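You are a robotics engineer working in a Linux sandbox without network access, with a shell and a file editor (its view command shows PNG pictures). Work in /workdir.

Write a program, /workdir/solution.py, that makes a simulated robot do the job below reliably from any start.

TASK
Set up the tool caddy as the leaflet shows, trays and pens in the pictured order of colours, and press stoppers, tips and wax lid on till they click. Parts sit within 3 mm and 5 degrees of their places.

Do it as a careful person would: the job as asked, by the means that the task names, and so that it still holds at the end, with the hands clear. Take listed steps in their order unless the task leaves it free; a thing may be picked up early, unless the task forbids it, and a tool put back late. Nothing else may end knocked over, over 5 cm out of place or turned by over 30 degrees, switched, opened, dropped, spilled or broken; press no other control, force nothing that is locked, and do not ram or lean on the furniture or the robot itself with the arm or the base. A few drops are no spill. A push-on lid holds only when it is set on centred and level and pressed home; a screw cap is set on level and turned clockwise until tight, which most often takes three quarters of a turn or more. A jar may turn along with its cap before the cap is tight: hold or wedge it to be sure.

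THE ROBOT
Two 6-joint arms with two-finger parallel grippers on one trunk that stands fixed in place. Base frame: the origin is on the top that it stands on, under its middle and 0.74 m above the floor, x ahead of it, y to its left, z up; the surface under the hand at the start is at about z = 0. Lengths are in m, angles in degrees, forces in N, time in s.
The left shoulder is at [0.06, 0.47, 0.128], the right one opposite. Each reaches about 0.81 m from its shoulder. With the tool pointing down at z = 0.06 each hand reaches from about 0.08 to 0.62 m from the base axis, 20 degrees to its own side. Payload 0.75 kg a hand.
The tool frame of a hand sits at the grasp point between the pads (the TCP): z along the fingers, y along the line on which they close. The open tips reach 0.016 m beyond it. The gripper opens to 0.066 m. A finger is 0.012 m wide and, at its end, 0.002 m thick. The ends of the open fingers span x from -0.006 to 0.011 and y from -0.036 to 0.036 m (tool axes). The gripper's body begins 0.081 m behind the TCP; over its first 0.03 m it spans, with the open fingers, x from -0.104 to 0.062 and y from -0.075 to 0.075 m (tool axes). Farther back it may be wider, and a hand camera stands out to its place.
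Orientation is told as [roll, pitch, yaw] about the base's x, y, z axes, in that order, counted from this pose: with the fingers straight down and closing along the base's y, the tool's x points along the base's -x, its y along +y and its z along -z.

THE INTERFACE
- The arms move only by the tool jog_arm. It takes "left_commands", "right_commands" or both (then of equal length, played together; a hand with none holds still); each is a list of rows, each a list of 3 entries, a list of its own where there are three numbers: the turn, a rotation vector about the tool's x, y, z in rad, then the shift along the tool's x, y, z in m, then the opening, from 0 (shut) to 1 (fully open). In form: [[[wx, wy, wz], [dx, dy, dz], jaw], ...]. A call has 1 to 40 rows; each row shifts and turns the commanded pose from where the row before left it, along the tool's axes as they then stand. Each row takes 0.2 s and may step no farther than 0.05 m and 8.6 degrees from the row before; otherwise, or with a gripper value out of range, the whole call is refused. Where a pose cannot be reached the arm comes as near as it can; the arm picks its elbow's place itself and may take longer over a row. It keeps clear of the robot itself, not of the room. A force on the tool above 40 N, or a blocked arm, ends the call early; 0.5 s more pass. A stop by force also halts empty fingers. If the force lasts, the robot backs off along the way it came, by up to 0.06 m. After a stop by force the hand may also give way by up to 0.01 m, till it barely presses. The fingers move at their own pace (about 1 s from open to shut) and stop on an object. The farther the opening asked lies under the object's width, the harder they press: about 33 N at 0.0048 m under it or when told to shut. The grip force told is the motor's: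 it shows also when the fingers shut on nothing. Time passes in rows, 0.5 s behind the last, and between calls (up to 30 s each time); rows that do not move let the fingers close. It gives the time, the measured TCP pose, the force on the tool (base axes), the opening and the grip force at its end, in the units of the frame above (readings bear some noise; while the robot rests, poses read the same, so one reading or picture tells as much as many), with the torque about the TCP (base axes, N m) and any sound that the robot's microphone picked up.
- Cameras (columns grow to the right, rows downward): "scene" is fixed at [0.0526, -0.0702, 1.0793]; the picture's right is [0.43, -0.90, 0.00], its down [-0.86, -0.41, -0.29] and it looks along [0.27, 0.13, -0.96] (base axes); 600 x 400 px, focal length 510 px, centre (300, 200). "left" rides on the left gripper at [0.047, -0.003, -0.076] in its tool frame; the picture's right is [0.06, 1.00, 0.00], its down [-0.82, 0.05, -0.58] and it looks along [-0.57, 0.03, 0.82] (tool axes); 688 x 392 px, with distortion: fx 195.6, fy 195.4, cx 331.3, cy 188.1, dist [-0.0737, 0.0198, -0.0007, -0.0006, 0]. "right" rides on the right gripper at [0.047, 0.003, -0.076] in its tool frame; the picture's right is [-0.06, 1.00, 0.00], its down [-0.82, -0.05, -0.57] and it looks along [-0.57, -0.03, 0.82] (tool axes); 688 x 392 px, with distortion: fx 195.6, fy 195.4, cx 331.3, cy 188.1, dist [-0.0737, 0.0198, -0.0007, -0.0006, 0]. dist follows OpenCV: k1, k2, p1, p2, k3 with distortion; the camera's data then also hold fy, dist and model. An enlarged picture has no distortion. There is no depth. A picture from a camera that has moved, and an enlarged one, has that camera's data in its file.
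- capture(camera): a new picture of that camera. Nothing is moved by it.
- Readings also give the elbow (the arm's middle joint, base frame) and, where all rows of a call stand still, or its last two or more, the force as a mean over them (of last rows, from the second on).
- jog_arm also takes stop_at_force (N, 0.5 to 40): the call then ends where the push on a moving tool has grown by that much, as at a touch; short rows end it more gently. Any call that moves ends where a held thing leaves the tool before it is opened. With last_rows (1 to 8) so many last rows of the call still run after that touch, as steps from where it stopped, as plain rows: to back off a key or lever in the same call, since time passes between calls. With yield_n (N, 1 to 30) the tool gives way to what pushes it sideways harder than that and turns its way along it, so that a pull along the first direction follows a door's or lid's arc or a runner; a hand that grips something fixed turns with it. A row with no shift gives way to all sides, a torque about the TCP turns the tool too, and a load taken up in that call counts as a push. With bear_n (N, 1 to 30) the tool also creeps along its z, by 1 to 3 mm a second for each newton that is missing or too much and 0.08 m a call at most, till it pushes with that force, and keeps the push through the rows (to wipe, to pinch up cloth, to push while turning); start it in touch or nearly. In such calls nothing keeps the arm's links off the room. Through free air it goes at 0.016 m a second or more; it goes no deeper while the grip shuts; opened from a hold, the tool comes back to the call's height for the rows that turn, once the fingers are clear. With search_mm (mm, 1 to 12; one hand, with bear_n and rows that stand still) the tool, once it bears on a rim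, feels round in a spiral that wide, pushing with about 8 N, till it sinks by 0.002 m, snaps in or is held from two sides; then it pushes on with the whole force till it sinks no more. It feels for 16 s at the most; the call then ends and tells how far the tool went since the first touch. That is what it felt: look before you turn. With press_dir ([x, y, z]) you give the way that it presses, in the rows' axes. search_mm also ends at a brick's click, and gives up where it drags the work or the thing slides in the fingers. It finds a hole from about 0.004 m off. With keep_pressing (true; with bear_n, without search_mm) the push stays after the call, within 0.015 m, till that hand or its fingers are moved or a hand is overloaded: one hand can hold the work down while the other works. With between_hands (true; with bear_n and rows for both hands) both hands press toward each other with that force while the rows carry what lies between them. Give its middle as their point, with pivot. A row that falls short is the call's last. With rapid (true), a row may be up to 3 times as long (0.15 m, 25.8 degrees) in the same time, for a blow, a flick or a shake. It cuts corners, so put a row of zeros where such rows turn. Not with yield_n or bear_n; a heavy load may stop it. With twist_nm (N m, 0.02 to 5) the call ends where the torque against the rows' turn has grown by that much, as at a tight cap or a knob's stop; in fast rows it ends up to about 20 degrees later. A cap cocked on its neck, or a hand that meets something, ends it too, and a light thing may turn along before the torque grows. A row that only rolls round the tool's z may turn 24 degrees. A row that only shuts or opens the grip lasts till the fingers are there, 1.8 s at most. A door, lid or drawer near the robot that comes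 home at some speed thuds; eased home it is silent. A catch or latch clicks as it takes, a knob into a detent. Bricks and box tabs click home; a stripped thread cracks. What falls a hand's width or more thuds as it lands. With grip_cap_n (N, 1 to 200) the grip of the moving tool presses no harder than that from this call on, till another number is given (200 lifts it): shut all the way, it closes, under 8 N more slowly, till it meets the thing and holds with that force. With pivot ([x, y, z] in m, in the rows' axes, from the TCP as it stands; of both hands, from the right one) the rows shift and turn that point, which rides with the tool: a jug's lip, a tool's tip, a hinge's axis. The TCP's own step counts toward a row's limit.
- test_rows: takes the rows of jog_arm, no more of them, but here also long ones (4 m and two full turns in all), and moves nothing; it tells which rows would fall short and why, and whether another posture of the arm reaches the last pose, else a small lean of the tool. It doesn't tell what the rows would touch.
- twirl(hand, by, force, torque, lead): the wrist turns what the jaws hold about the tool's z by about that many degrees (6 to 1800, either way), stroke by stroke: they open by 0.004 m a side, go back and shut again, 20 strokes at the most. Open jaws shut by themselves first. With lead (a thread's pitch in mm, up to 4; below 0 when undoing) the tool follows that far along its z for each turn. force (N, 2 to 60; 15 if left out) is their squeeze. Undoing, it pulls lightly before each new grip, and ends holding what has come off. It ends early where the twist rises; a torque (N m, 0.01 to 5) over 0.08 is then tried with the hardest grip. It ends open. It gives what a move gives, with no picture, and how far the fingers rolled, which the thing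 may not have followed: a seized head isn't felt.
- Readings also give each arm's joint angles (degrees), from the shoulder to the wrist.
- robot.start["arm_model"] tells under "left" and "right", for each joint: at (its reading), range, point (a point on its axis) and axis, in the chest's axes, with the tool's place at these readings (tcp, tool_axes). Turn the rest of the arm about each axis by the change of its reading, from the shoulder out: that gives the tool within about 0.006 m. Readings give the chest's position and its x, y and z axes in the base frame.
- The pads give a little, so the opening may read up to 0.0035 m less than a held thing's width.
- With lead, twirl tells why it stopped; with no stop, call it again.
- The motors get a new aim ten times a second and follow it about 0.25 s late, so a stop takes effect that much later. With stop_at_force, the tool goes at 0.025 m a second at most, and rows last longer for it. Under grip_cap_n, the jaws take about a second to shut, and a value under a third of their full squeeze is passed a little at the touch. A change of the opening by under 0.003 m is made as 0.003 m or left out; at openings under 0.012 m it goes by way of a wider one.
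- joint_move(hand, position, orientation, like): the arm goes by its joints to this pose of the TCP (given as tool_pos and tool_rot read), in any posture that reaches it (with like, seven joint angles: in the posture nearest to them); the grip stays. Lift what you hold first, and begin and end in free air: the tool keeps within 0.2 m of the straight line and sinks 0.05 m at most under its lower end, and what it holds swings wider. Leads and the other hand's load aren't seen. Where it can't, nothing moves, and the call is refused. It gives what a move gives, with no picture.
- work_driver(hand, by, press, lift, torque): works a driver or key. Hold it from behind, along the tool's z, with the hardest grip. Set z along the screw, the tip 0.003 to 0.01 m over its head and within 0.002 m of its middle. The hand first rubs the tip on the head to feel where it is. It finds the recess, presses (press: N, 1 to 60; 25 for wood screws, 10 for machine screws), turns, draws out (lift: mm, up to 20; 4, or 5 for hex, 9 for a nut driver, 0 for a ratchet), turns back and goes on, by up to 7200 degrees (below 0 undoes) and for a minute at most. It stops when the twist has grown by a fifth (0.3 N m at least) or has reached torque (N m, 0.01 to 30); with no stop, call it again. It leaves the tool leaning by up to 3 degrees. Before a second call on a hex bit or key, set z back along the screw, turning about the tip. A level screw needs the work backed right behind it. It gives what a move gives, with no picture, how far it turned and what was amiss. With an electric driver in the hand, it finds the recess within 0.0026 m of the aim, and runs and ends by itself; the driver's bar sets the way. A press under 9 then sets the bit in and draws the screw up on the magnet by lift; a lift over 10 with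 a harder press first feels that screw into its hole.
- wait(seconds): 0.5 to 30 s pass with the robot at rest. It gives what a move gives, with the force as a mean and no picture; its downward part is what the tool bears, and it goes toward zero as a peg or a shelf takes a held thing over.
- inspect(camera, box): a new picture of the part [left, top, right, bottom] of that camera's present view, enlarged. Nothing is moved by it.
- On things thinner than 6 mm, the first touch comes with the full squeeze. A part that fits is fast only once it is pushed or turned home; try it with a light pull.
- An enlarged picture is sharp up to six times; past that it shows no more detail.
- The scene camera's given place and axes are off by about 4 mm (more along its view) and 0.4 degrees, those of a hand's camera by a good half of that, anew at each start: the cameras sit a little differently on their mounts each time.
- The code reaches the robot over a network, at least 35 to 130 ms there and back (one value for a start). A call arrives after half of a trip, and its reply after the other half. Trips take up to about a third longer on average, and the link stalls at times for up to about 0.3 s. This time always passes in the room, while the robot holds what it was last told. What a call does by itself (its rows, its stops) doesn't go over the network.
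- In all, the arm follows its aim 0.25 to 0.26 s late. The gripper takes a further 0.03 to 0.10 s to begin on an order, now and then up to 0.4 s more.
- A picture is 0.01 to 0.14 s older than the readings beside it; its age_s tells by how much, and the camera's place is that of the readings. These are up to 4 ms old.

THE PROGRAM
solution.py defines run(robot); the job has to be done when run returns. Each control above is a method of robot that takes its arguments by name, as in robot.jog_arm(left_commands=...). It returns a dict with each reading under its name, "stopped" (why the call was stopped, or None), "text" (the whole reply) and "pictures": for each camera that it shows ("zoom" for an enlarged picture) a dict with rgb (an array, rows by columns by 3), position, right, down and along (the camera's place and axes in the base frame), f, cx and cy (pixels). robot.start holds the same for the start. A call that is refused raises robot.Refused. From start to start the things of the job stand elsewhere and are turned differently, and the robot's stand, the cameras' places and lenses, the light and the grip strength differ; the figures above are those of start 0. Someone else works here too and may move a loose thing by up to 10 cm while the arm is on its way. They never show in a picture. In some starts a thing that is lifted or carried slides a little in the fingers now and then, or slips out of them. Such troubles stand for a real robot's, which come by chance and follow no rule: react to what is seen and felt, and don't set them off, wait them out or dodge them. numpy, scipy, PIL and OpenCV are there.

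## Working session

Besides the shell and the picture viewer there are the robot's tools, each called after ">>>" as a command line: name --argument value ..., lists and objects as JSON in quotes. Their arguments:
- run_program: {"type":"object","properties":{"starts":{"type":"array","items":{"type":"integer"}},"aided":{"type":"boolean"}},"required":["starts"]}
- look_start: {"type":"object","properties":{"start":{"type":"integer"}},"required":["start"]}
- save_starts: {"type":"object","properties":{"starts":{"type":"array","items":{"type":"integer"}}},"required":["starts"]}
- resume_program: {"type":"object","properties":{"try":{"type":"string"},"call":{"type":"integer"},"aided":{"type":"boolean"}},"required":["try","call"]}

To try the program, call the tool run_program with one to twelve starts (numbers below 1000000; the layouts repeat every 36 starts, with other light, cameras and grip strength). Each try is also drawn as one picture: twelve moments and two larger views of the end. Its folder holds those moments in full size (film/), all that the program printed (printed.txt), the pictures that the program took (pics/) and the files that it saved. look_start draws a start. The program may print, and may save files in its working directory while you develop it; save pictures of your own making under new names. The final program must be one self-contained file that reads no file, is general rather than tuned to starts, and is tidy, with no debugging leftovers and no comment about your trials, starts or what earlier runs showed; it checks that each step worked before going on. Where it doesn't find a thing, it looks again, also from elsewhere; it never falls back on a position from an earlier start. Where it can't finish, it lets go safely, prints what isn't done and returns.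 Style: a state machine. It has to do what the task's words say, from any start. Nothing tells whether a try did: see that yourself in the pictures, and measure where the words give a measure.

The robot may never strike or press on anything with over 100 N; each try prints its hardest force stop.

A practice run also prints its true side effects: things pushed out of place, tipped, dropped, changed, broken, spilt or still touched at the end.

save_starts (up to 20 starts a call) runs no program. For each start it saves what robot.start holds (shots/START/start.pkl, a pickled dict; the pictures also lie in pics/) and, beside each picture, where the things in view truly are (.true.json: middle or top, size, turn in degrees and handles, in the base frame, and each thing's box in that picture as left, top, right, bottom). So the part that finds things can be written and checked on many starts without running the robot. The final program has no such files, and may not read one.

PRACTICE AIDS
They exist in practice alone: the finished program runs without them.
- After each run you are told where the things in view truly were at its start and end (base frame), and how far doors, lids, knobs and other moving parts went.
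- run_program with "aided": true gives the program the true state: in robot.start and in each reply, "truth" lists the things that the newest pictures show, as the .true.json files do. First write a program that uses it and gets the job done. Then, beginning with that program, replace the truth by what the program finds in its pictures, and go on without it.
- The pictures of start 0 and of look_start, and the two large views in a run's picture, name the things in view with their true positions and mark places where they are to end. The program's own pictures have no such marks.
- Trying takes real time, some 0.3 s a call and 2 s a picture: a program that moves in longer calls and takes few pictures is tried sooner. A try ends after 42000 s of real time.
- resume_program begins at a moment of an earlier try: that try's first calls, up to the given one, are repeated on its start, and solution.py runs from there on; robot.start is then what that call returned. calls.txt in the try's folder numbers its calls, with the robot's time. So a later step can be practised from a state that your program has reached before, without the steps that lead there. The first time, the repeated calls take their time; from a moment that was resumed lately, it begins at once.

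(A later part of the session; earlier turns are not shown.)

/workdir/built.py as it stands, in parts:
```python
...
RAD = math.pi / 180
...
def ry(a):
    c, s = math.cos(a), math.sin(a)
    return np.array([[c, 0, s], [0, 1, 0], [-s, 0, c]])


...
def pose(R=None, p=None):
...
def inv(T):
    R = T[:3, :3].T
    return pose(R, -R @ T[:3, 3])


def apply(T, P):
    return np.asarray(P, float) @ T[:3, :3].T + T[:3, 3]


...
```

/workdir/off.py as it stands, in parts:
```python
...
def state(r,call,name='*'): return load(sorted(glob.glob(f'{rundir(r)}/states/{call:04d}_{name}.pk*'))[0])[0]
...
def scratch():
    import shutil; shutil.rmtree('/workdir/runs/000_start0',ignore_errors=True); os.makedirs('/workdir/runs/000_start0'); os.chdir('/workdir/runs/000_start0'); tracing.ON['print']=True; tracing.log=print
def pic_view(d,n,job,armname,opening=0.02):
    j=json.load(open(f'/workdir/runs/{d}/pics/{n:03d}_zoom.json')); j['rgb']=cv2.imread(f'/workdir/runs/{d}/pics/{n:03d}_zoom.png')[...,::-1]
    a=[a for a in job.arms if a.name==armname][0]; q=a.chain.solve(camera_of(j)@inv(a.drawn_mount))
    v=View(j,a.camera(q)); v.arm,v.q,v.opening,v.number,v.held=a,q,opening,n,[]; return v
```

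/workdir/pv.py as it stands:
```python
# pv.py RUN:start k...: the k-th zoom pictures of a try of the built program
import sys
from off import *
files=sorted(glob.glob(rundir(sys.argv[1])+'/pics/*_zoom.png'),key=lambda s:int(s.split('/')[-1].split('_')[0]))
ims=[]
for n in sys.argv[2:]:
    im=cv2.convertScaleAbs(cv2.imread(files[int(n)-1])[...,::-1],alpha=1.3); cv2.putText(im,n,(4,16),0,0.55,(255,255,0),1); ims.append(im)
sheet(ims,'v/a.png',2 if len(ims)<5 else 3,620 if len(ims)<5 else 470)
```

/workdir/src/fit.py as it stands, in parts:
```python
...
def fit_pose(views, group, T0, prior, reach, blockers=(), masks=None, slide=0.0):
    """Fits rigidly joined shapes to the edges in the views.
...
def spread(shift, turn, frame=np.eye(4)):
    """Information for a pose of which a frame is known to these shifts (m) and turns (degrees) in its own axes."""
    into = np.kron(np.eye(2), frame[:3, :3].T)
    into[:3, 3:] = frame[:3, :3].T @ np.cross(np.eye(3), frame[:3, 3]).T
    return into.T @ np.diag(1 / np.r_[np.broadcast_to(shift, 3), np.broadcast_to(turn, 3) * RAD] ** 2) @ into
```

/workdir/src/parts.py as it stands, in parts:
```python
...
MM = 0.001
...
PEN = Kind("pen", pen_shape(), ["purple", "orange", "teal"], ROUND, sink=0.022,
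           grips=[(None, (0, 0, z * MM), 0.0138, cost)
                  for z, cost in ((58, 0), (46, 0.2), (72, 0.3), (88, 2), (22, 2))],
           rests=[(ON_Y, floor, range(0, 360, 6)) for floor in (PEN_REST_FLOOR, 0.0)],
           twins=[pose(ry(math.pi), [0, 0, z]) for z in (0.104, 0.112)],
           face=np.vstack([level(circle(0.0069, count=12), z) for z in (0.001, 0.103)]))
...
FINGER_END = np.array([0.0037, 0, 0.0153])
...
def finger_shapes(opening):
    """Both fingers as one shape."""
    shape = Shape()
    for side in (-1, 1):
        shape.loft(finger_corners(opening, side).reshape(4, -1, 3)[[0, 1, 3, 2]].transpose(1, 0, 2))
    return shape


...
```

>>> run_program --starts '[4948,4985,5022,5059,5096,5133,5170,5207,5244,5281,5318,5355]'

```text
start 4948: the program ran to its end; ended at 996 s after 610 calls; force stops 0; side effects: none; picture: runs/071_start4948/film.png
truly, at the start (base frame, m): tool caddy middle [0.34, -0.045, 0.017], turned -94.0 degrees; spouted tray middle [0.512, 0.319, 0.009], turned 73.0 degrees; spouted tray middle [0.319, 0.214, 0.009], turned 80.0 degrees; spouted tray middle [0.419, 0.458, 0.009], turned -33.0 degrees; spouted tray middle [0.131, 0.069, 0.009], turned -129.0 degrees; resin pen middle [0.23, -0.35, 0.019], turned -73.0 degrees; resin pen middle [0.201, -0.256, 0.019], turned -73.0 degrees; resin pen middle [0.216, -0.304, 0.019], turned -73.0 degrees; wax pot middle [0.469, -0.169, 0.011], turned 89.0 degrees; spout stopper middle [0.434, 0.158, 0.005], turned 123.0 degrees; spout stopper middle [0.347, 0.161, 0.005], turned 90.0 degrees; spout stopper middle [0.314, 0.318, 0.005], turned -85.0 degrees; spout stopper middle [0.216, 0.337, 0.005], turned 23.0 degrees; placer tip middle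 [0.216, -0.154, 0.007], turned -175.0 degrees; placer tip middle [0.383, -0.25, 0.007], turned -179.0 degrees; placer tip middle [0.331, -0.268, 0.007], turned -112.0 degrees
truly, at the end (base frame, m): tool caddy middle [0.34, -0.046, 0.017], turned -94.0 degrees; spouted tray middle [0.32, 0.052, 0.021], turned -95.0 degrees; spouted tray middle [0.316, -0.013, 0.021], turned -94.0 degrees; spouted tray middle [0.311, -0.075, 0.021], turned -94.0 degrees; spouted tray middle [0.307, -0.14, 0.021], turned -94.0 degrees; resin pen middle [0.405, 0.046, 0.068], turned 92.0 degrees; resin pen middle [0.4, -0.014, 0.068], turned 74.0 degrees; resin pen middle [0.396, -0.074, 0.068], turned 169.0 degrees; wax pot middle [0.391, -0.145, 0.023], turned -145.0 degrees; spout stopper middle [0.353, -0.015, 0.029], turned 86.0 degrees; spout stopper middle [0.357, 0.049, 0.029], turned 85.0 degrees; spout stopper middle [0.348, -0.078, 0.029], turned 86.0 degrees; spout stopper middle [0.344, -0.143, 0.029], turned 86.0 degrees; placer tip middle [0.4, -0.014, 0.129], turned -95.0 degrees; placer tip middle [0.396, -0.074, 0.129], turned -94.0 degrees; placer tip middle [0.405, 0.046, 0.129], turned -94.0 degrees
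green tray: it has moved
The caddy is set up.

start 4985: the program ran to its end; ended at 1008 s after 604 calls; force stops 0; side effects: none; picture: runs/071_start4985/film.png
truly, at the start (base frame, m): tool caddy middle [0.2, -0.035, 0.017], turned 180.0 degrees; spouted tray middle [0.394, 0.284, 0.009], turned -99.0 degrees; spouted tray middle [0.413, 0.192, 0.009], turned -93.0 degrees; spouted tray middle [0.251, 0.264, 0.009], turned 89.0 degrees; spouted tray middle [0.31, 0.11, 0.009], turned -105.0 degrees; resin pen middle [0.31, -0.416, 0.019], turned -108.0 degrees; resin pen middle [0.341, -0.323, 0.019], turned -108.0 degrees; resin pen middle [0.325, -0.371, 0.019], turned -108.0 degrees; wax pot middle [0.432, -0.196, 0.011], turned 141.0 degrees; spout stopper middle [0.366, 0.347, 0.005], turned 56.0 degrees; spout stopper middle [0.37, 0.031, 0.005], turned -88.0 degrees; spout stopper middle [0.42, 0.131, 0.005], turned -48.0 degrees; spout stopper middle [0.417, 0.083, 0.005], turned -4.0 degrees; placer tip middle [0.438, -0.011, 0.007], turned -12.0 degrees; placer tip middle [0.589, -0.382, 0.007], turned 104.0 degrees; placer tip middle [0.597, -0.291, 0.007], turned -105.0 degrees
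truly, at the end (base frame, m): tool caddy middle [0.2, -0.035, 0.017], turned 180.0 degrees; spouted tray middle [0.296, -0.01, 0.021], turned 180.0 degrees; spouted tray middle [0.232, -0.01, 0.021], turned 180.0 degrees; spouted tray middle [0.168, -0.009, 0.021], turned 180.0 degrees; spouted tray middle [0.105, -0.009, 0.021], turned 180.0 degrees; resin pen middle [0.296, -0.094, 0.068], turned -98.0 degrees; resin pen middle [0.236, -0.093, 0.068], turned -149.0 degrees; resin pen middle [0.176, -0.093, 0.068], turned 22.0 degrees; wax pot middle [0.104, -0.093, 0.023], turned -6.0 degrees; spout stopper middle [0.168, -0.046, 0.029], turned 0.0 degrees; spout stopper middle [0.105, -0.046, 0.029], turned 0.0 degrees; spout stopper middle [0.232, -0.047, 0.029], turned 180.0 degrees; spout stopper middle [0.296, -0.047, 0.029], turned 179.0 degrees; placer tip middle [0.297, -0.094, 0.129], turned 179.0 degrees; placer tip middle [0.236, -0.093, 0.13], turned 179.0 degrees; wax pot lid middle [0.104, -0.093, 0.033], turned -95.0 degrees
The caddy is set up.

start 5022: the program ran to its end; ended at 993 s after 619 calls; force stops 0; side effects: none; picture: runs/071_start5022/film.png
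truly, at the start (base frame, m): tool caddy middle [0.299, -0.049, 0.017], turned -9.0 degrees; spouted tray middle [0.189, 0.332, 0.009], turned 18.0 degrees; spouted tray middle [0.497, 0.376, 0.009], turned 131.0 degrees; spouted tray middle [0.282, 0.342, 0.009], turned -9.0 degrees; spouted tray middle [0.318, 0.158, 0.009], turned 13.0 degrees; resin pen middle [0.226, -0.383, 0.019], turned -89.0 degrees; resin pen middle [0.225, -0.285, 0.019], turned -89.0 degrees; resin pen middle [0.225, -0.335, 0.019], turned -89.0 degrees; wax pot middle [0.194, -0.208, 0.011], turned -84.0 degrees; spout stopper middle [0.467, 0.257, 0.005], turned 145.0 degrees; spout stopper middle [0.154, 0.118, 0.005], turned 80.0 degrees; spout stopper middle [0.499, 0.107, 0.005], turned -141.0 degrees; spout stopper middle [0.403, 0.157, 0.005], turned -87.0 degrees; placer tip middle [0.501, -0.113, 0.007], turned -68.0 degrees; placer tip middle [0.483, -0.157, 0.007], turned 128.0 degrees; placer tip middle [0.438, -0.255, 0.007], turned -9.0 degrees
truly, at the end (base frame, m): tool caddy middle [0.299, -0.047, 0.017], turned -8.0 degrees; spouted tray middle [0.2, -0.06, 0.021], turned -9.0 degrees; spouted tray middle [0.264, -0.069, 0.021], turned -9.0 degrees; spouted tray middle [0.327, -0.078, 0.021], turned -8.0 degrees; spouted tray middle [0.39, -0.088, 0.021], turned -8.0 degrees; resin pen middle [0.212, 0.024, 0.068], turned 129.0 degrees; resin pen middle [0.271, 0.015, 0.068], turned 89.0 degrees; resin pen middle [0.33, 0.006, 0.068], turned -135.0 degrees; wax pot middle [0.402, -0.003, 0.023], turned 5.0 degrees; spout stopper middle [0.269, -0.032, 0.029], turned -8.0 degrees; spout stopper middle [0.396, -0.051, 0.029], turned -8.0 degrees; spout stopper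 middle [0.206, -0.023, 0.029], turned -8.0 degrees; spout stopper middle [0.332, -0.042, 0.029], turned -8.0 degrees; placer tip middle [0.271, 0.015, 0.13], turned -8.0 degrees; placer tip middle [0.33, 0.006, 0.129], turned 170.0 degrees; placer tip middle [0.212, 0.024, 0.129], turned -9.0 degrees
The caddy is set up.

start 5059: the program ran to its end; ended at 943 s after 572 calls; force stops 0; side effects: none; picture: runs/071_start5059/film.png
truly, at the start (base frame, m): tool caddy middle [0.33, -0.02, 0.017], turned -90.0 degrees; spouted tray middle [0.14, 0.117, 0.009], turned 33.0 degrees; spouted tray middle [0.318, 0.259, 0.009], turned 120.0 degrees; spouted tray middle [0.442, 0.318, 0.009], turned 92.0 degrees; spouted tray middle [0.143, -0.048, 0.009], turned 102.0 degrees; resin pen middle [0.307, -0.369, 0.019], turned -90.0 degrees; resin pen middle [0.307, -0.271, 0.019], turned -90.0 degrees; resin pen middle [0.307, -0.321, 0.019], turned -90.0 degrees; wax pot middle [0.319, -0.21, 0.011], turned -110.0 degrees; spout stopper middle [0.408, 0.443, 0.005], turned -65.0 degrees; spout stopper middle [0.341, 0.348, 0.005], turned 46.0 degrees; spout stopper middle [0.535, 0.373, 0.005], turned -92.0 degrees; spout stopper middle [0.227, 0.145, 0.005], turned -170.0 degrees; placer tip middle [0.173, -0.204, 0.007], turned -62.0 degrees; placer tip middle [0.473, -0.36, 0.007], turned -53.0 degrees; placer tip middle [0.394, -0.436, 0.007], turned -146.0 degrees
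truly, at the end (base frame, m): tool caddy middle [0.33, -0.02, 0.017], turned -90.0 degrees; spouted tray middle [0.305, 0.076, 0.021], turned -90.0 degrees; spouted tray middle [0.305, 0.012, 0.021], turned -90.0 degrees; spouted tray middle [0.305, -0.052, 0.021], turned -90.0 degrees; spouted tray middle [0.304, -0.116, 0.021], turned -90.0 degrees; resin pen middle [0.388, 0.076, 0.068], turned 113.0 degrees; resin pen middle [0.388, 0.016, 0.068], turned 128.0 degrees; resin pen middle [0.388, -0.043, 0.068], turned 99.0 degrees; wax pot middle [0.388, -0.116, 0.023], turned -109.0 degrees; spout stopper middle [0.341, -0.116, 0.029], turned 90.0 degrees; spout stopper middle [0.342, -0.052, 0.029], turned 90.0 degrees; spout stopper middle [0.342, 0.012, 0.029], turned 90.0 degrees; spout stopper middle [0.342, 0.076, 0.029], turned 90.0 degrees; placer tip middle [0.388, 0.076, 0.129], turned -90.0 degrees; placer tip middle [0.388, -0.044, 0.129], turned -90.0 degrees; placer tip middle [0.388, 0.016, 0.13], turned -90.0 degrees
The caddy is set up.

start 5096: the program ran to its end; ended at 1048 s after 642 calls; force stops 0; side effects: none; picture: runs/071_start5096/film.png
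truly, at the start (base frame, m): tool caddy middle [0.33, -0.02, 0.017], turned -90.0 degrees; spouted tray middle [0.072, 0.117, 0.009], turned 35.0 degrees; spouted tray middle [0.184, 0.071, 0.009], turned 149.0 degrees; spouted tray middle [0.377, 0.395, 0.009], turned -36.0 degrees; spouted tray middle [0.277, 0.231, 0.009], turned 107.0 degrees; resin pen middle [0.213, -0.346, 0.019], turned -107.0 degrees; resin pen middle [0.242, -0.252, 0.019], turned -107.0 degrees; resin pen middle [0.227, -0.3, 0.019], turned -107.0 degrees; wax pot middle [0.109, -0.092, 0.011], turned 74.0 degrees; spout stopper middle [0.474, -0.024, 0.005], turned 82.0 degrees; spout stopper middle [0.467, 0.349, 0.005], turned -56.0 degrees; spout stopper middle [0.409, 0.201, 0.005], turned -73.0 degrees; spout stopper middle [0.173, 0.248, 0.005], turned 124.0 degrees; placer tip middle [0.187, -0.093, 0.007], turned -176.0 degrees; placer tip middle [0.419, -0.332, 0.007], turned 162.0 degrees; placer tip middle [0.245, -0.477, 0.007], turned 19.0 degrees
truly, at the end (base frame, m): tool caddy middle [0.33, -0.02, 0.017], turned -90.0 degrees; spouted tray middle [0.304, 0.075, 0.021], turned -90.0 degrees; spouted tray middle [0.304, 0.012, 0.021], turned -90.0 degrees; spouted tray middle [0.303, -0.052, 0.021], turned -90.0 degrees; spouted tray middle [0.304, -0.116, 0.021], turned -90.0 degrees; resin pen middle [0.388, 0.076, 0.068], turned -163.0 degrees; resin pen middle [0.388, 0.016, 0.068], turned -143.0 degrees; resin pen middle [0.388, -0.044, 0.068], turned 50.0 degrees; wax pot middle [0.388, -0.116, 0.023], turned 1.0 degrees; spout stopper middle [0.341, 0.075, 0.029], turned 90.0 degrees; spout stopper middle [0.341, -0.116, 0.029], turned -90.0 degrees;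 spout stopper middle [0.341, 0.012, 0.029], turned 90.0 degrees; spout stopper middle [0.34, -0.052, 0.029], turned 90.0 degrees; placer tip middle [0.388, 0.016, 0.129], turned -91.0 degrees; placer tip middle [0.388, -0.044, 0.129], turned -91.0 degrees; placer tip middle [0.388, 0.076, 0.129], turned -90.0 degrees
stopper of the blue tray: it has moved
The caddy is set up.

start 5133: the program ran to its end; ended at 882 s after 538 calls; force stops 0; side effects: none; picture: runs/071_start5133/film.png
truly, at the start (base frame, m): tool caddy middle [0.234, -0.029, 0.017], turned -89.0 degrees; spouted tray middle [0.236, 0.231, 0.009], turned -101.0 degrees; spouted tray middle [0.389, 0.176, 0.009], turned 72.0 degrees; spouted tray middle [0.285, 0.347, 0.009], turned -55.0 degrees; spouted tray middle [0.082, 0.153, 0.009], turned -175.0 degrees; resin pen middle [0.287, -0.411, 0.019], turned -96.0 degrees; resin pen middle [0.298, -0.314, 0.019], turned -96.0 degrees; resin pen middle [0.292, -0.363, 0.019], turned -96.0 degrees; wax pot middle [0.369, -0.172, 0.011], turned -140.0 degrees; spout stopper middle [0.37, 0.338, 0.005], turned 74.0 degrees; spout stopper middle [0.392, 0.285, 0.005], turned -36.0 degrees; spout stopper middle [0.541, 0.334, 0.005], turned -60.0 degrees; spout stopper middle [0.507, 0.252, 0.005], turned -87.0 degrees; placer tip middle [0.306, -0.208, 0.007], turned 156.0 degrees; placer tip middle [0.399, -0.314, 0.007], turned 131.0 degrees; placer tip middle [0.157, -0.238, 0.007], turned 105.0 degrees
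truly, at the end (base frame, m): tool caddy middle [0.234, -0.029, 0.017], turned -89.0 degrees; spouted tray middle [0.205, 0.066, 0.021], turned -89.0 degrees; spouted tray middle [0.208, 0.003, 0.021], turned -89.0 degrees; spouted tray middle [0.209, -0.062, 0.021], turned -89.0 degrees; spouted tray middle [0.21, -0.126, 0.021], turned -89.0 degrees; resin pen middle [0.29, 0.068, 0.068], turned 84.0 degrees; resin pen middle [0.291, 0.008, 0.068], turned 84.0 degrees; resin pen middle [0.293, -0.051, 0.068], turned 53.0 degrees; wax pot middle [0.294, -0.124, 0.023], turned -33.0 degrees; spout stopper middle [0.245, 0.004, 0.029], turned 92.0 degrees; spout stopper middle [0.246, -0.061, 0.029], turned 91.0 degrees; spout stopper middle [0.242, 0.066, 0.029], turned -89.0 degrees; spout stopper middle [0.247, -0.125, 0.029], turned 91.0 degrees; placer tip middle [0.293, -0.051, 0.129], turned -89.0 degrees; placer tip middle [0.291, 0.008, 0.129], turned -89.0 degrees; placer tip middle [0.29, 0.068, 0.129], turned -89.0 degrees
The caddy is set up.

start 5170: the program ran to its end; ended at 1124 s after 705 calls; force stops 1, the hardest at 40 N; side effects: none; picture: runs/071_start5170/film.png
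truly, at the start (base frame, m): tool caddy middle [0.345, -0.023, 0.017], turned -93.0 degrees; spouted tray middle [0.324, 0.259, 0.009], turned -93.0 degrees; spouted tray middle [0.191, 0.059, 0.009], turned -138.0 degrees; spouted tray middle [0.156, 0.324, 0.009], turned 85.0 degrees; spouted tray middle [0.257, 0.176, 0.009], turned -114.0 degrees; resin pen middle [0.361, -0.376, 0.019], turned -69.0 degrees; resin pen middle [0.326, -0.284, 0.019], turned -69.0 degrees; resin pen middle [0.344, -0.331, 0.019], turned -69.0 degrees; wax pot middle [0.102, -0.02, 0.011], turned 153.0 degrees; spout stopper middle [0.21, -0.028, 0.005], turned 95.0 degrees; spout stopper middle [0.162, 0.239, 0.005], turned -20.0 degrees; spout stopper middle [0.443, 0.358, 0.005], turned 13.0 degrees; spout stopper middle [0.436, 0.197, 0.005], turned -81.0 degrees; placer tip middle [0.313, -0.221, 0.007], turned -52.0 degrees; placer tip middle [0.189, -0.29, 0.007], turned 176.0 degrees; placer tip middle [0.51, -0.27, 0.007], turned -176.0 degrees
truly, at the end (base frame, m): tool caddy middle [0.346, -0.024, 0.017], turned -93.0 degrees; spouted tray middle [0.325, 0.073, 0.021], turned -93.0 degrees; spouted tray middle [0.322, 0.009, 0.021], turned -93.0 degrees; spouted tray middle [0.318, -0.054, 0.021], turned -93.0 degrees; spouted tray middle [0.316, -0.118, 0.021], turned -93.0 degrees; resin pen middle [0.408, 0.069, 0.068], turned 130.0 degrees; resin pen middle [0.405, 0.01, 0.068], turned 83.0 degrees; resin pen middle [0.742, -0.379, 0.007], turned -179.0 degrees; wax pot middle [0.4, -0.122, 0.023], turned -25.0 degrees; spout stopper middle [0.359, 0.007, 0.029], turned 87.0 degrees; spout stopper middle [0.361, 0.071, 0.029], turned 87.0 degrees; spout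 stopper middle [0.353, -0.12, 0.029], turned 87.0 degrees; spout stopper middle [0.355, -0.055, 0.029], turned 87.0 degrees; placer tip middle [0.405, 0.01, 0.129], turned -93.0 degrees; placer tip middle [0.408, 0.069, 0.129], turned -92.0 degrees; placer tip middle [0.51, -0.27, 0.007], turned -176.0 degrees
teal pen: there is no free way
teal pen: stopped in row 1 (right hand): the force on the tool passed its limit at 40 N (the readings are from after the stop); the commanded pose is now the measured one
teal pen: it was not where it was thought to be
teal pen: it was not where it was thought to be
teal pen: it was not where it was thought to be
teal pen: no grasp takes it to its place
teal pen: no grasp takes it to its place
teal pen: no grasp takes it to its place
teal pen: no grasp takes it to its place
teal pen: no grasp takes it to its place
teal pen: no grasp takes it to its place
teal pen: no grasp takes it to its place
Not done: teal pen, tip of the teal pen

start 5207: the program ran to its end; ended at 980 s after 614 calls; force stops 0; side effects: none; picture: runs/071_start5207/film.png
truly, at the start (base frame, m): tool caddy middle [0.333, 0.081, 0.017], turned -88.0 degrees; spouted tray middle [0.149, 0.237, 0.009], turned 115.0 degrees; spouted tray middle [0.489, 0.325, 0.009], turned 50.0 degrees; spouted tray middle [0.224, 0.535, 0.009], turned -50.0 degrees; spouted tray middle [0.334, 0.288, 0.009], turned -64.0 degrees; resin pen middle [0.406, -0.236, 0.019], turned -58.0 degrees; resin pen middle [0.354, -0.153, 0.019], turned -58.0 degrees; resin pen middle [0.381, -0.195, 0.019], turned -58.0 degrees; wax pot middle [0.199, 0.023, 0.011], turned -134.0 degrees; spout stopper middle [0.509, 0.413, 0.005], turned -28.0 degrees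; spout stopper middle [0.466, 0.096, 0.005], turned 101.0 degrees; spout stopper middle [0.47, 0.48, 0.005], turned -123.0 degrees; spout stopper middle [0.196, 0.373, 0.005], turned 32.0 degrees; placer tip middle [0.119, 0.079, 0.007], turned 9.0 degrees; placer tip middle [0.198, -0.209, 0.007], turned 122.0 degrees; placer tip middle [0.162, -0.292, 0.007], turned -120.0 degrees
truly, at the end (base frame, m): tool caddy middle [0.333, 0.081, 0.017], turned -88.0 degrees; spouted tray middle [0.304, 0.175, 0.021], turned -88.0 degrees; spouted tray middle [0.306, 0.112, 0.021], turned -88.0 degrees; spouted tray middle [0.309, 0.047, 0.021], turned -88.0 degrees; spouted tray middle [0.311, -0.016, 0.021], turned -88.0 degrees; resin pen middle [0.387, 0.18, 0.068], turned 143.0 degrees; resin pen middle [0.389, 0.119, 0.068], turned 112.0 degrees; resin pen middle [0.392, 0.06, 0.068], turned 85.0 degrees; wax pot middle [0.395, -0.012, 0.023], turned -13.0 degrees; spout stopper middle [0.348, -0.015, 0.029], turned 92.0 degrees; spout stopper middle [0.343, 0.113, 0.029], turned -88.0 degrees; spout stopper middle [0.341, 0.177, 0.029], turned 92.0 degrees; spout stopper middle [0.346, 0.049, 0.029], turned 92.0 degrees; placer tip middle [0.389, 0.119, 0.129], turned 92.0 degrees; placer tip middle [0.392, 0.06, 0.129], turned 93.0 degrees; placer tip middle [0.387, 0.18, 0.13], turned 92.0 degrees
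The caddy is set up.

start 5244: the program ran to its end; ended at 976 s after 607 calls; force stops 0; side effects: none; picture: runs/071_start5244/film.png
truly, at the start (base frame, m): tool caddy middle [0.33, -0.02, 0.017], turned -90.0 degrees; spouted tray middle [0.5, 0.326, 0.009], turned -115.0 degrees; spouted tray middle [0.144, -0.015, 0.009], turned -173.0 degrees; spouted tray middle [0.142, 0.307, 0.009], turned 40.0 degrees; spouted tray middle [0.245, 0.214, 0.009], turned -11.0 degrees; resin pen middle [0.2, -0.379, 0.019], turned -120.0 degrees; resin pen middle [0.249, -0.295, 0.019], turned -120.0 degrees; resin pen middle [0.224, -0.338, 0.019], turned -120.0 degrees; wax pot middle [0.474, -0.104, 0.011], turned 117.0 degrees; spout stopper middle [0.466, 0.405, 0.005], turned -145.0 degrees; spout stopper middle [0.349, 0.331, 0.005], turned -64.0 degrees; spout stopper middle [0.31, 0.216, 0.005], turned 165.0 degrees; spout stopper middle [0.358, 0.182, 0.005], turned -33.0 degrees; placer tip middle [0.213, -0.046, 0.007], turned 62.0 degrees; placer tip middle [0.408, -0.407, 0.007], turned 77.0 degrees; placer tip middle [0.472, -0.263, 0.007], turned -111.0 degrees
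truly, at the end (base frame, m): tool caddy middle [0.33, -0.02, 0.017], turned -90.0 degrees; spouted tray middle [0.305, 0.077, 0.021], turned -90.0 degrees; spouted tray middle [0.304, 0.013, 0.021], turned -90.0 degrees; spouted tray middle [0.305, -0.052, 0.021], turned -90.0 degrees; spouted tray middle [0.305, -0.115, 0.021], turned -90.0 degrees; resin pen middle [0.388, 0.077, 0.068], turned 99.0 degrees; resin pen middle [0.388, 0.016, 0.068], turned 179.0 degrees; resin pen middle [0.389, -0.044, 0.068], turned 147.0 degrees; wax pot middle [0.388, -0.115, 0.023], turned -51.0 degrees; spout stopper middle [0.342, 0.076, 0.029], turned 90.0 degrees; spout stopper middle [0.342, -0.052, 0.029], turned 90.0 degrees; spout stopper middle [0.342, -0.115, 0.029], turned 90.0 degrees; spout stopper middle [0.341, 0.013, 0.029], turned 90.0 degrees; placer tip middle [0.388, 0.016, 0.129], turned 90.0 degrees; placer tip middle [0.389, -0.043, 0.129], turned -90.0 degrees; placer tip middle [0.388, 0.077, 0.129], turned -90.0 degrees
The caddy is set up.

start 5281: the program ran to its end; ended at 1026 s after 621 calls; force stops 0; side effects: none; picture: runs/071_start5281/film.png
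truly, at the start (base frame, m): tool caddy middle [0.271, -0.004, 0.017], turned -163.0 degrees; spouted tray middle [0.162, 0.279, 0.009], turned 65.0 degrees; spouted tray middle [0.389, 0.235, 0.009], turned 178.0 degrees; spouted tray middle [0.215, 0.395, 0.009], turned -12.0 degrees; spouted tray middle [0.3, 0.175, 0.009], turned -105.0 degrees; resin pen middle [0.291, -0.392, 0.019], turned -87.0 degrees; resin pen middle [0.287, -0.294, 0.019], turned -87.0 degrees; resin pen middle [0.289, -0.344, 0.019], turned -87.0 degrees; wax pot middle [0.299, -0.202, 0.011], turned -111.0 degrees; spout stopper middle [0.139, 0.146, 0.005], turned 0.0 degrees; spout stopper middle [0.465, 0.307, 0.005], turned 64.0 degrees; spout stopper middle [0.446, 0.119, 0.005], turned 175.0 degrees; spout stopper middle [0.407, 0.327, 0.005], turned 31.0 degrees; placer tip middle [0.166, -0.225, 0.007], turned -7.0 degrees; placer tip middle [0.455, -0.245, 0.007], turned -41.0 degrees; placer tip middle [0.493, -0.37, 0.007], turned -162.0 degrees
truly, at the end (base frame, m): tool caddy middle [0.271, -0.005, 0.017], turned -163.0 degrees; spouted tray middle [0.355, 0.049, 0.021], turned -163.0 degrees; spouted tray middle [0.294, 0.029, 0.021], turned -163.0 degrees; spouted tray middle [0.233, 0.01, 0.021], turned -163.0 degrees; spouted tray middle [0.172, -0.008, 0.021], turned -163.0 degrees; resin pen middle [0.38, -0.032, 0.068], turned -154.0 degrees; resin pen middle [0.322, -0.05, 0.068], turned 39.0 degrees; resin pen middle [0.265, -0.067, 0.068], turned -143.0 degrees; wax pot middle [0.197, -0.088, 0.023], turned 64.0 degrees; spout stopper middle [0.304, -0.006, 0.029], turned -163.0 degrees; spout stopper middle [0.244, -0.025, 0.029], turned -163.0 degrees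; spout stopper middle [0.366, 0.014, 0.029], turned 17.0 degrees; spout stopper middle [0.182, -0.043, 0.029], turned 17.0 degrees; placer tip middle [0.265, -0.067, 0.129], turned -164.0 degrees; placer tip middle [0.322, -0.05, 0.129], turned -163.0 degrees; placer tip middle [0.38, -0.032, 0.129], turned 15.0 degrees
The caddy is set up.

start 5318: the program ran to its end; ended at 1141 s after 695 calls; force stops 0; side effects: none; picture: runs/071_start5318/film.png
truly, at the start (base frame, m): tool caddy middle [0.33, -0.02, 0.017], turned -90.0 degrees; spouted tray middle [0.242, 0.435, 0.009], turned -62.0 degrees; spouted tray middle [0.371, 0.165, 0.009], turned -88.0 degrees; spouted tray middle [0.182, 0.284, 0.009], turned 60.0 degrees; spouted tray middle [0.37, 0.297, 0.009], turned 92.0 degrees; resin pen middle [0.306, -0.329, 0.019], turned -109.0 degrees; resin pen middle [0.339, -0.237, 0.019], turned -109.0 degrees; resin pen middle [0.322, -0.284, 0.019], turned -109.0 degrees; wax pot middle [0.179, -0.113, 0.011], turned -179.0 degrees; spout stopper middle [0.499, 0.272, 0.005], turned -128.0 degrees; spout stopper middle [0.617, 0.297, 0.005], turned -105.0 degrees; spout stopper middle [0.212, 0.175, 0.005], turned 101.0 degrees; spout stopper middle [0.448, 0.375, 0.005], turned 74.0 degrees; placer tip middle [0.446, -0.043, 0.007], turned 177.0 degrees; placer tip middle [0.228, -0.434, 0.007], turned -164.0 degrees; placer tip middle [0.49, -0.245, 0.007], turned 79.0 degrees
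truly, at the end (base frame, m): tool caddy middle [0.33, -0.019, 0.017], turned -90.0 degrees; spouted tray middle [0.304, 0.076, 0.021], turned -90.0 degrees; spouted tray middle [0.305, 0.012, 0.021], turned -90.0 degrees; spouted tray middle [0.304, -0.052, 0.021], turned -90.0 degrees; spouted tray middle [0.303, -0.116, 0.021], turned -90.0 degrees; resin pen middle [0.389, 0.077, 0.068], turned 120.0 degrees; resin pen middle [0.388, 0.017, 0.068], turned -174.0 degrees; resin pen middle [0.388, -0.044, 0.068], turned 111.0 degrees; wax pot middle [0.388, -0.115, 0.023], turned -34.0 degrees; spout stopper middle [0.341, -0.052, 0.029], turned 90.0 degrees; spout stopper middle [0.342, 0.012, 0.029], turned 90.0 degrees; spout stopper middle [0.341, 0.076, 0.029], turned 90.0 degrees; spout stopper middle [0.34, -0.116, 0.029], turned 90.0 degrees; placer tip middle [0.388, -0.044, 0.129], turned -91.0 degrees; placer tip middle [0.388, 0.016, 0.129], turned 89.0 degrees; placer tip middle [0.389, 0.077, 0.129], turned -90.0 degrees
The caddy is set up.

start 5355: the program ran to its end; ended at 1016 s after 617 calls; force stops 0; side effects: none; picture: runs/071_start5355/film.png
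truly, at the start (base frame, m): tool caddy middle [0.33, -0.02, 0.017], turned -90.0 degrees; spouted tray middle [0.186, 0.079, 0.009], turned 23.0 degrees; spouted tray middle [0.43, 0.275, 0.009], turned -141.0 degrees; spouted tray middle [0.563, 0.349, 0.009], turned 100.0 degrees; spouted tray middle [0.269, 0.391, 0.009], turned -170.0 degrees; resin pen middle [0.307, -0.369, 0.019], turned -90.0 degrees; resin pen middle [0.307, -0.271, 0.019], turned -90.0 degrees; resin pen middle [0.307, -0.321, 0.019], turned -90.0 degrees; wax pot middle [0.462, -0.155, 0.011], turned 84.0 degrees; spout stopper middle [0.335, 0.171, 0.005], turned 35.0 degrees; spout stopper middle [0.199, 0.178, 0.005], turned -66.0 degrees; spout stopper middle [0.428, 0.135, 0.005], turned 74.0 degrees; spout stopper middle [0.271, 0.159, 0.005], turned -51.0 degrees; placer tip middle [0.453, 0.035, 0.007], turned 65.0 degrees; placer tip middle [0.449, -0.428, 0.007], turned -82.0 degrees; placer tip middle [0.214, -0.248, 0.007], turned -158.0 degrees
truly, at the end (base frame, m): tool caddy middle [0.33, -0.02, 0.017], turned -90.0 degrees; spouted tray middle [0.305, 0.076, 0.021], turned -90.0 degrees; spouted tray middle [0.304, 0.013, 0.021], turned -90.0 degrees; spouted tray middle [0.304, -0.051, 0.021], turned -90.0 degrees; spouted tray middle [0.304, -0.116, 0.021], turned -90.0 degrees; resin pen middle [0.388, 0.076, 0.068], turned 98.0 degrees; resin pen middle [0.388, 0.016, 0.068], turned 96.0 degrees; resin pen middle [0.388, -0.044, 0.068], turned 173.0 degrees; wax pot middle [0.387, -0.116, 0.023], turned -77.0 degrees; spout stopper middle [0.342, 0.076, 0.029], turned 90.0 degrees; spout stopper middle [0.341, -0.051, 0.029], turned 90.0 degrees; spout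 stopper middle [0.341, -0.116, 0.029], turned 90.0 degrees; spout stopper middle [0.341, 0.013, 0.029], turned 90.0 degrees; placer tip middle [0.388, -0.044, 0.129], turned 90.0 degrees; placer tip middle [0.388, 0.076, 0.129], turned -90.0 degrees; placer tip middle [0.388, 0.016, 0.129], turned 90.0 degrees
tip of the orange pen: it has moved
The caddy is set up.
```

```bash
cd /workdir && cmp solution.py built_069.py && echo "built file in place"; awk '$4=="inspect"{n++} $2>715 && $2<850 {printf "%s@%s%s ", $1,$2,($4=="inspect"?"I" n:($4=="joint_move"?"J":""))}' runs/071_start5170/calls.txt
```

```text
built file in place
440@716.9 441@718.5 442@719.5 443@720.5 444@722.6 445@726.3 446@726.4I130 447@729.8 448@729.9I131 449@734.4 450@734.5I132 451@736.0 452@737.4 453@738.8 454@740.2 455@741.4 456@743.2 457@743.3I133 458@747.4 459@747.5I134 460@749.2 461@750.6 462@751.6 463@753.3 464@755.0 465@755.2I135 466@758.5 467@758.6I136 468@760.1 469@761.5 470@762.9 471@764.3 472@765.8 473@766.9 474@768.5 475@768.6I137 476@769.9I138 477@780.1 478@780.2I139 479@787.3 480@788.7 481@790.1 482@791.5 483@792.9 484@794.3 485@795.8 486@797.2 487@798.6 488@800.0 489@801.4 490@802.8 491@804.2 492@805.1 493@806.1 494@807.5 495@808.4J 496@812.2 497@812.4I140 498@814.7 499@814.8I141 500@817.1 501@817.2I142 502@819.8 503@819.9I143 504@822.8 505@828.4 506@828.5I144 507@828.6I145 508@828.7I146 509@834.6 510@837.5 511@837.6I147 512@840.3 513@846.0 514@846.0I148 515@846.2I149 516@846.3I150 517@847.9 518@848.0I151 519@848.1I152 520@848.2I153 521@849.9 
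```

```bash
cd /workdir && python pv.py 71:5170 136 137 138 139 140 141; grep -n "def travel" -B42 -A22 src/world.py; ls runs/071_start5170/film
```

```text
132-        return (np.linalg.norm(d, axis=2).min(1) - domes[:, 3]).min()
133-
134-    def route(self, arm, goal, opening, boxes):
135-        """Joint readings that take the arm to the goal with room to spare, or None."""
136-        load = apply(arm.hold, arm.thing.kind.skin) if arm.thing else None
137-        room = lambda q: self.room(arm, q, boxes, opening, load)
138-
139-        def way_out(q):
140-            T, best = arm.tool(q), (room(q), [q])
141-            for way in (Z, unit(Z - T[:3, 2]), -T[:3, 2], unit(Z + unit((arm.chain.shoulder - T[:3, 3]) * [1, 1, 0]))):
142-                path, least = [q], min(room(q), 0) - 0.002
143-                while best[0] < self.margin and len(path) < 16:
144-                    step = arm.solve(shifted(T, way * 0.012 * len(path)), 0)
145-                    if step is None or np.abs(step - path[-1]).max() > 0.4 or room(step) < least:
146-                        break
147-                    path = path + [step]
148-                    best = max(best, (room(step) - 0.0002 * len(path), path), key=lambda b: b[0])
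149-            return best
150-
151-        (first, up), (last, down) = way_out(arm.q), way_out(goal)
152-        margin = min(self.margin, first, last) - 0.003
153-
154-        def clear(a, b):
155-            count = int(np.abs(b - a) @ [0.6, 0.6, 0.45, 0.2, 0.25, 0.12] / 0.025) + 2
156-            return all(room(a + (b - a) * k / count) >= margin for k in self.random.permutation(np.arange(1, count)))
157-
158-        a, b = up[-1], down[-1]
159-        for vias in self.detours(arm, a, b):
160-            stops = [a] + vias + [b]
161-            if all(room(q) >= margin for q in vias) and all(clear(p, q) for p, q in zip(stops, stops[1:])):
162-                corners = [q for via in vias for q in (via, via)]
163-                return up[1:] + [a] * (len(up) > 1) + corners + [b] * (len(down) > 1) + down[::-1]
164-        return None
165-
166-    def reach(self, arm, goal, opening=None):
167-        """Takes an arm to a posture, after the other one has been parked; tells whether there was a way."""
168-        path = None if goal is None else self.route(arm, goal, max(arm.width, opening or 0), self.obstacles(arm))
169-        if path is not None:
170-            self.park(self.other(arm))
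171-            arm.follow(path + [goal], opening)
172-        return path is not None
173-
174:    def travel(self, arm, tool, opening=None):
175-        """Takes an arm to a pose of its tool."""
176-        if not self.reach(arm, arm.solve(tool, 0), opening):
177-            trace("no way", arm.name, arm.q / RAD, tool[:3, 3] * 1000, arm.solve(tool, 0) is not None)
178-            raise Setback("there is no free way")
179-
180-    def lowest(self, arm):
181-        """The tool's pose straight below its present one at which the part in the hand is about to touch."""
182-        boxes, load, tool = self.obstacles(arm), apply(arm.hold, arm.thing.kind.skin), arm.tool()
183-        while True:
184-            q = arm.solve(shifted(tool, -0.002 * Z), 0)
185-            if q is None or self.room(arm, q, boxes, arm.width, load) <= -0.002:
186-                return tool
187-            tool = shifted(tool, -0.002 * Z)
188-
189-    def park(self, arm):
190-        if np.abs(arm.q - arm.parking).max() > 5 * RAD:
191-            other = self.other(arm)
192-            path = self.route(arm, arm.parking, arm.width, self.obstacles(arm) + self.arm_blocks(other, other.q))
193-            if path is None:
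194-                raise Setback(f"the {arm.name} arm can't get clear")
195-            arm.follow(path + [arm.parking])
196-
00_0s.png
01_40s.png
02_73s.png
03_125s.png
04_208s.png
05_289s.png
06_359s.png
07_500s.png
08_690s.png
09_904s.png
10_1006s.png
11_1124s.png
```

View /workdir/v/a.png

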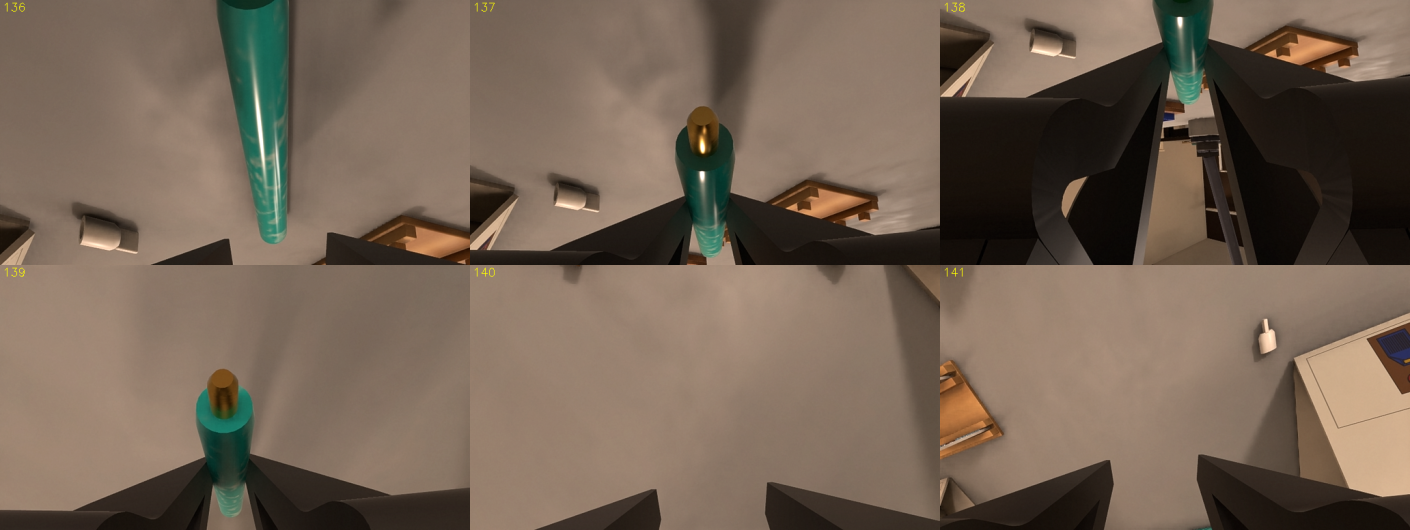

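```bash
cd /workdir && head -c 900 replay.py; echo; cat off.py | head -40; sed -n 1,130p src/plan.py
```

```text
"""dev: load survey logs"""
from dev import *
from arm import *
from parts import *
class Fake: pass
def load_log(path):
    L=pickle.load(open(path,'rb')); r=Fake(); r.start=L['start']
    arms={n:Arm(r,n) for n in ('left','right')}
    views=[]
    for d in L['views']:
        a=arms[d['h']]; v=View(d['pic'],a.camera(d['q'])); v.arm,v.q,v.opening,v.tag=a,d['q'],d['opening'],d['tag']; views.append(v)
    return L,arms,views
def refresh(views):
    for v in views: v.pose=v.arm.camera(v.q)

"""offline replay helpers"""
from devrun import *
from dev import sheet
def rundir(r):
    a=str(r).split(':'); return sorted(glob.glob(f'/workdir/runs/{int(a[0]):03d}_start{a[1] if len(a)>1 else "*"}'))[0]
def state(r,call,name='*'): return load(sorted(glob.glob(f'{rundir(r)}/states/{call:04d}_{name}.pk*'))[0])[0]
def view_of(r,n,job):
    d=pickle.load(open(f'{rundir(r)}/views/{n:03d}.pkl','rb')); a=[a for a in job.arms if a.name==d['arm']][0]
    v=View(dict(rgb=cv2.imdecode(d['png'],1),f=d['f'],cx=d['centre'][0]+.5,cy=d['centre'][1]+.5),a.camera(d['q'])); v.arm,v.q,v.opening,v.number=a,d['q'],d['opening'],n; v.held=[(a.thing.kind.shape,a.tool(v.q)@a.hold)] if a.thing else []; return v
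def scratch():
    import shutil; shutil.rmtree('/workdir/runs/000_start0',ignore_errors=True); os.makedirs('/workdir/runs/000_start0'); os.chdir('/workdir/runs/000_start0'); tracing.ON['print']=True; tracing.log=print
def pic_view(d,n,job,armname,opening=0.02):
    j=json.load(open(f'/workdir/runs/{d}/pics/{n:03d}_zoom.json')); j['rgb']=cv2.imread(f'/workdir/runs/{d}/pics/{n:03d}_zoom.png')[...,::-1]
    a=[a for a in job.arms if a.name==armname][0]; q=a.chain.solve(camera_of(j)@inv(a.drawn_mount))
    v=View(j,a.camera(q)); v.arm,v.q,v.opening,v.number,v.held=a,q,opening,n,[]; return v
from world import *

# -------------------------------------------------------- choosing a grasp

HOVER = 0.035
SPARES = (0.016, 0.009)
LET_GO = 0.007
MEASURED_GAIN = 0.0017
LEAST_DOWN = -0.45


class Grasp:
    """An arm's hold on a part: the tool's pose in the part's frame, and how the open hand comes to it."""

    def __init__(self, arm, G, width, cost=0.0, measured=False):
        self.arm, self.G, self.width, self.cost, self.measured = arm, G, width, cost, measured
        self.spare = self.way = None


def grasps(kind, T, arms, grips=()):
    """The ways to take hold of a part that rests at T, closing on a level line."""
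    R, foot = T[:3, :3], apply(T, kind.hull)[:, 2].min()
    upright = abs(R[2, 2]) > 0.7
    for axis, point, width, cost in grips or kind.grips:
        if axis is not None:
            lines = [R @ axis, -R @ axis]
        elif upright:
            lines = [R @ rz(a * RAD) @ X for a in range(0, 360, 20)]
        else:
            lines = [unit(np.cross(R[:, 2], Z)), unit(np.cross(Z, R[:, 2]))]
        for y in (y for y in lines if abs(y[2]) < 0.4):
            for tilt in np.arange(-45, 46, 15) if len(lines) > 2 else np.arange(-60, 61, 7.5):
                z = rot(y * tilt * RAD) @ unit(y * y[2] - Z)
                x = np.cross(y, z)
                end = apply(T, point) + 0.0015 * z
                end += Z * max(0, foot + kind.lowest - end[2] + 0.005 * abs(x[2]))
                G = inv(T) @ pose(np.c_[x, y, z], end) @ pose(None, -FINGER_END)
                yield from (Grasp(arm, G, width, cost) for arm in arms)


def entry(kind, seat, G):
    """The poses by which a part that is held at G goes into its seat.

    What has no chamfer dips in with one edge first, slides up to the pocket's wall and is then levelled.
    """
    if kind not in (TRAY, POT):
        return [shifted(seat, h * seat[:3, 2]) for h in (kind.sink + 0.002, kind.sink - 0.002, 0.003)]
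    ahead = Y if kind is TRAY else unit(np.cross(G[:3, 1], Z))
    ahead = -ahead if kind is POT and ahead @ G[:3, 2] < 0 else ahead
    edge, axis = ahead * kind.half[1], np.cross(Z, ahead)
    steps = ([(8, -4, 8.5), (8, -4, 2.5), (7, 0, 1.5), (3.5, 0.6, 0.5), (0, 0.3, 0)] if kind is TRAY else
             [(15, -4, 8.5), (15, -4, 3.5), (13, -0.3, 2.5), (0, 0, 0.5)])
    return [seat @ pose(rot(axis * tilt * RAD), edge + (on * ahead + up * Z) * MM) @ pose(None, -edge)
            for tilt, on, up in steps]


def strain(arm, tool):
    """The cost of working at a tool pose; infinite out of reach."""
    q = arm.solve(tool) if tool[2, 2] < LEAST_DOWN else None
    if q is None:
        return math.inf
    near_limit = np.array([55 * RAD - q[2], 30 * RAD - q[4], 15 * RAD - arm.chain.margin(q), abs(q[3]) - 100 * RAD])
    return math.acos(min(1, -tool[2, 2])) ** 2 + 5 * (np.maximum(near_limit, 0) ** 2).sum()


def cheapest(options, count=None):
    """The options (cost first) that are possible at all, cheapest first."""
    return sorted((o for o in options if o[0] < math.inf), key=lambda o: o[0])[:count]


class Planner:
    """Picks the arm, the grasp and where the part goes next: its seat, or a better spot on the table."""

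    NOTHING = (math.inf, None, None)

    def __init__(self, world, thing):
        self.world, self.thing, self.kind = world, thing, thing.kind
        self.seat = world.place_of(thing)
        self.before = [t for t in world.things[:world.things.index(thing)] if t.open]
        self.now = {arm: world.obstacles(arm, [thing]) for arm in world.arms}
        placed = [t.block(world.place_of(t)) for t in self.before]
        self.later = {arm: world.obstacles(arm, [thing] + self.before) + placed for arm in world.arms}

    def clear(self, grasp, poses, spare, boxes, least=0.0, care=1.0):
        """Whether the hand can go through the poses of the part with its fingers that much apart.

        A measured hold needs no allowance for how the grasp may turn out.
        """
        arm = grasp.arm
        reserve, least = (RESERVE / 4, least - MEASURED_GAIN) if grasp.measured else (RESERVE, least)
        path = [arm.solve(T @ grasp.G, reserve) for T in poses]
        return (all(q is not None for q in path) and np.abs(np.diff(path, axis=0)).max() < 0.5
                and all(self.world.room(arm, q, boxes[arm], grasp.width + spare, care=care) >= least for q in path))

    def approach(self, grasp, T, spare, boxes, care=1.0):
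        """The step from the part at T to where the hand sets out for it: upward, else along the fingers."""
        for way in (HOVER * Z, -HOVER * (T @ grasp.G)[:3, 2], HOVER / 2 * Z):
            if self.clear(grasp, [shifted(T, way * s) for s in (0, 0.5, 1)], spare, boxes, care=care):
                return way
        return None

    def enters(self, grasp, T):
        """Whether the hand can take the part into its seat at T, let go and leave."""
        poses, rise = entry(self.kind, T, grasp.G), self.kind.sink + 0.03
        return (self.clear(grasp, [shifted(T, Z * h) for h in (0, rise / 2, rise)], LET_GO, self.later)
                and self.clear(grasp, [shifted(poses[0], 0.01 * Z)] + poses, 0.0, self.later, -0.001))

    def reachable(self, grips=()):
        T = self.thing.T
        like = lambda g, arm, R: g.arm is arm and np.trace(R.T @ (T @ g.G)[:3, :3]) > 1 + 2 * math.cos(20 * RAD)
        return cheapest((g.cost + strain(g.arm, T @ g.G) + 0.6 * sum(like(g, *f) for f in self.thing.tried), g)
                        for g in grasps(self.kind, T, self.world.arms, grips))

    def walled_in(self):
        """Whether the parts that go on the caddy before this one will leave hardly any room to take it."""
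        roomy = (g for _, g in self.reachable()
                 if self.approach(g, self.thing.T, SPARES[0] + 0.006, self.later, care=1.7) is not None)
        return len(list(itertools.islice(roomy, 3))) < 3

    def picks(self, grips=()):
        """The grasps that work on the part where it lies, cheapest first; tight ones only if there are no others."""
        found = []
        for care in (1.0, 0.6, 0.3):
            for cost, grasp in () if found else self.reachable(grips):
                for k, grasp.spare in enumerate(SPARES):
                    grasp.way = self.approach(grasp, self.thing.T, grasp.spare, self.now, care)
                    if grasp.way is not None:
                        found.append((cost + 0.3 * k + 0.2 * (grasp.way[2] < HOVER), grasp))
                        break
        return cheapest(found)
```

```bash
cd /workdir && cat > t56.py <<'E'
from off import *
job=state('58:3320',415,'insert'); scratch(); tracing.ON['print']=False
fs=sorted((int(f.split('/')[-1].split('_')[0]) for f in glob.glob('/workdir/runs/071_start5170/pics/*_zoom.png')))
arm=job.arms[1]; ims=[]
for k in (137,139):
    v=pic_view('071_start5170',fs[k-1],job,'right',0.013)
    tool=arm.tool(v.q); fingers=[(finger_shapes(v.opening+0.003),tool)]
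    res=[]
    for flip in (0,1):
      for z in (22,46,58,72,88):
        for tilt in (30,37.5,45,52.5,60):
            R=ry((90+tilt)*RAD) if not flip else ry((tilt-90)*RAD)
            for R in (R,ry((90-tilt)*RAD) if not flip else ry((-tilt-90)*RAD)):
                hold=pose(R,FINGER_END-0.0015*Z)@pose(None,[0,0,-z*MM])
                pads=inv(hold)@pose(None,FINGER_END)
                f=fit_pose([v],PEN.group,tool@hold,spread([0.004,0.002,0.004],[2,6,2],pads),0.003,fingers,slide=0.006)
                h=inv(tool)@f.T; res.append((f.score,flip,apply(inv(h),FINGER_END)*1000,h[:3,2],sum(map(len,f.traces)),f))
    print(k,'tool',tool[:3,3],tool[:3,2])
    for fl in (0,1):
        for r in sorted((r for r in res if r[1]==fl),key=lambda r:-r[0])[:4]: print(f'{r[0]:.2f}',*r[1:5])
E
python t56.py
```

```text
137 tool [ 0.5072 -0.3813  0.056 ] [-0.5003  0.4925 -0.7122]
0.74 0 [-3.1159 -1.4585 87.5252] [ 0.6088 -0.0289 -0.7928] 66
0.72 0 [-1.6234 -1.2845 81.6081] [ 0.6837  0.0015 -0.7297] 77
0.70 0 [-2.9169 -1.7071 25.9779] [ 0.7258  0.0003 -0.6879] 80
0.70 0 [-2.4531 -1.8082  7.0213] [ 0.7165 -0.0007 -0.6976] 73
0.74 1 [ 2.623  -1.7288 27.8347] [-0.6851 -0.0064  0.7284] 91
0.69 1 [-2.4303  2.165  26.89  ] [-0.4765 -0.0275 -0.8787] 59
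0.69 1 [ 2.1157 -1.6766 48.8972] [-0.6993 -0.0047  0.7148] 110
0.68 1 [-0.1484  2.5555 25.1826] [-0.6777 -0.0479 -0.7338] 67
139 tool [ 0.515  -0.4002  0.0959] [ 0.093  -0.081  -0.9924]
0.75 0 [-2.6869 -1.5937 78.3956] [ 0.674   0.0057 -0.7387] 76
0.70 0 [-3.9298 -1.6032 84.0883] [ 0.6259 -0.0166 -0.7797] 65
0.69 0 [-0.3103 -1.2174 60.4866] [ 0.7278 -0.0086 -0.6857] 95
0.65 0 [-1.39   -1.7896 68.1607] [ 0.6171 -0.0196 -0.7867] 74
0.73 1 [ 0.6004 -1.3591 34.2944] [-0.7147  0.0024  0.6995] 100
0.70 1 [ 3.5927 -1.3038 22.6248] [-0.6019  0.0301  0.798 ] 78
0.68 1 [ 1.3924 -1.4058 50.8924] [-0.7399  0.0047  0.6727] 117
0.68 1 [ 2.0861 -1.6696 48.8459] [-0.7003 -0.0048  0.7139] 110
```

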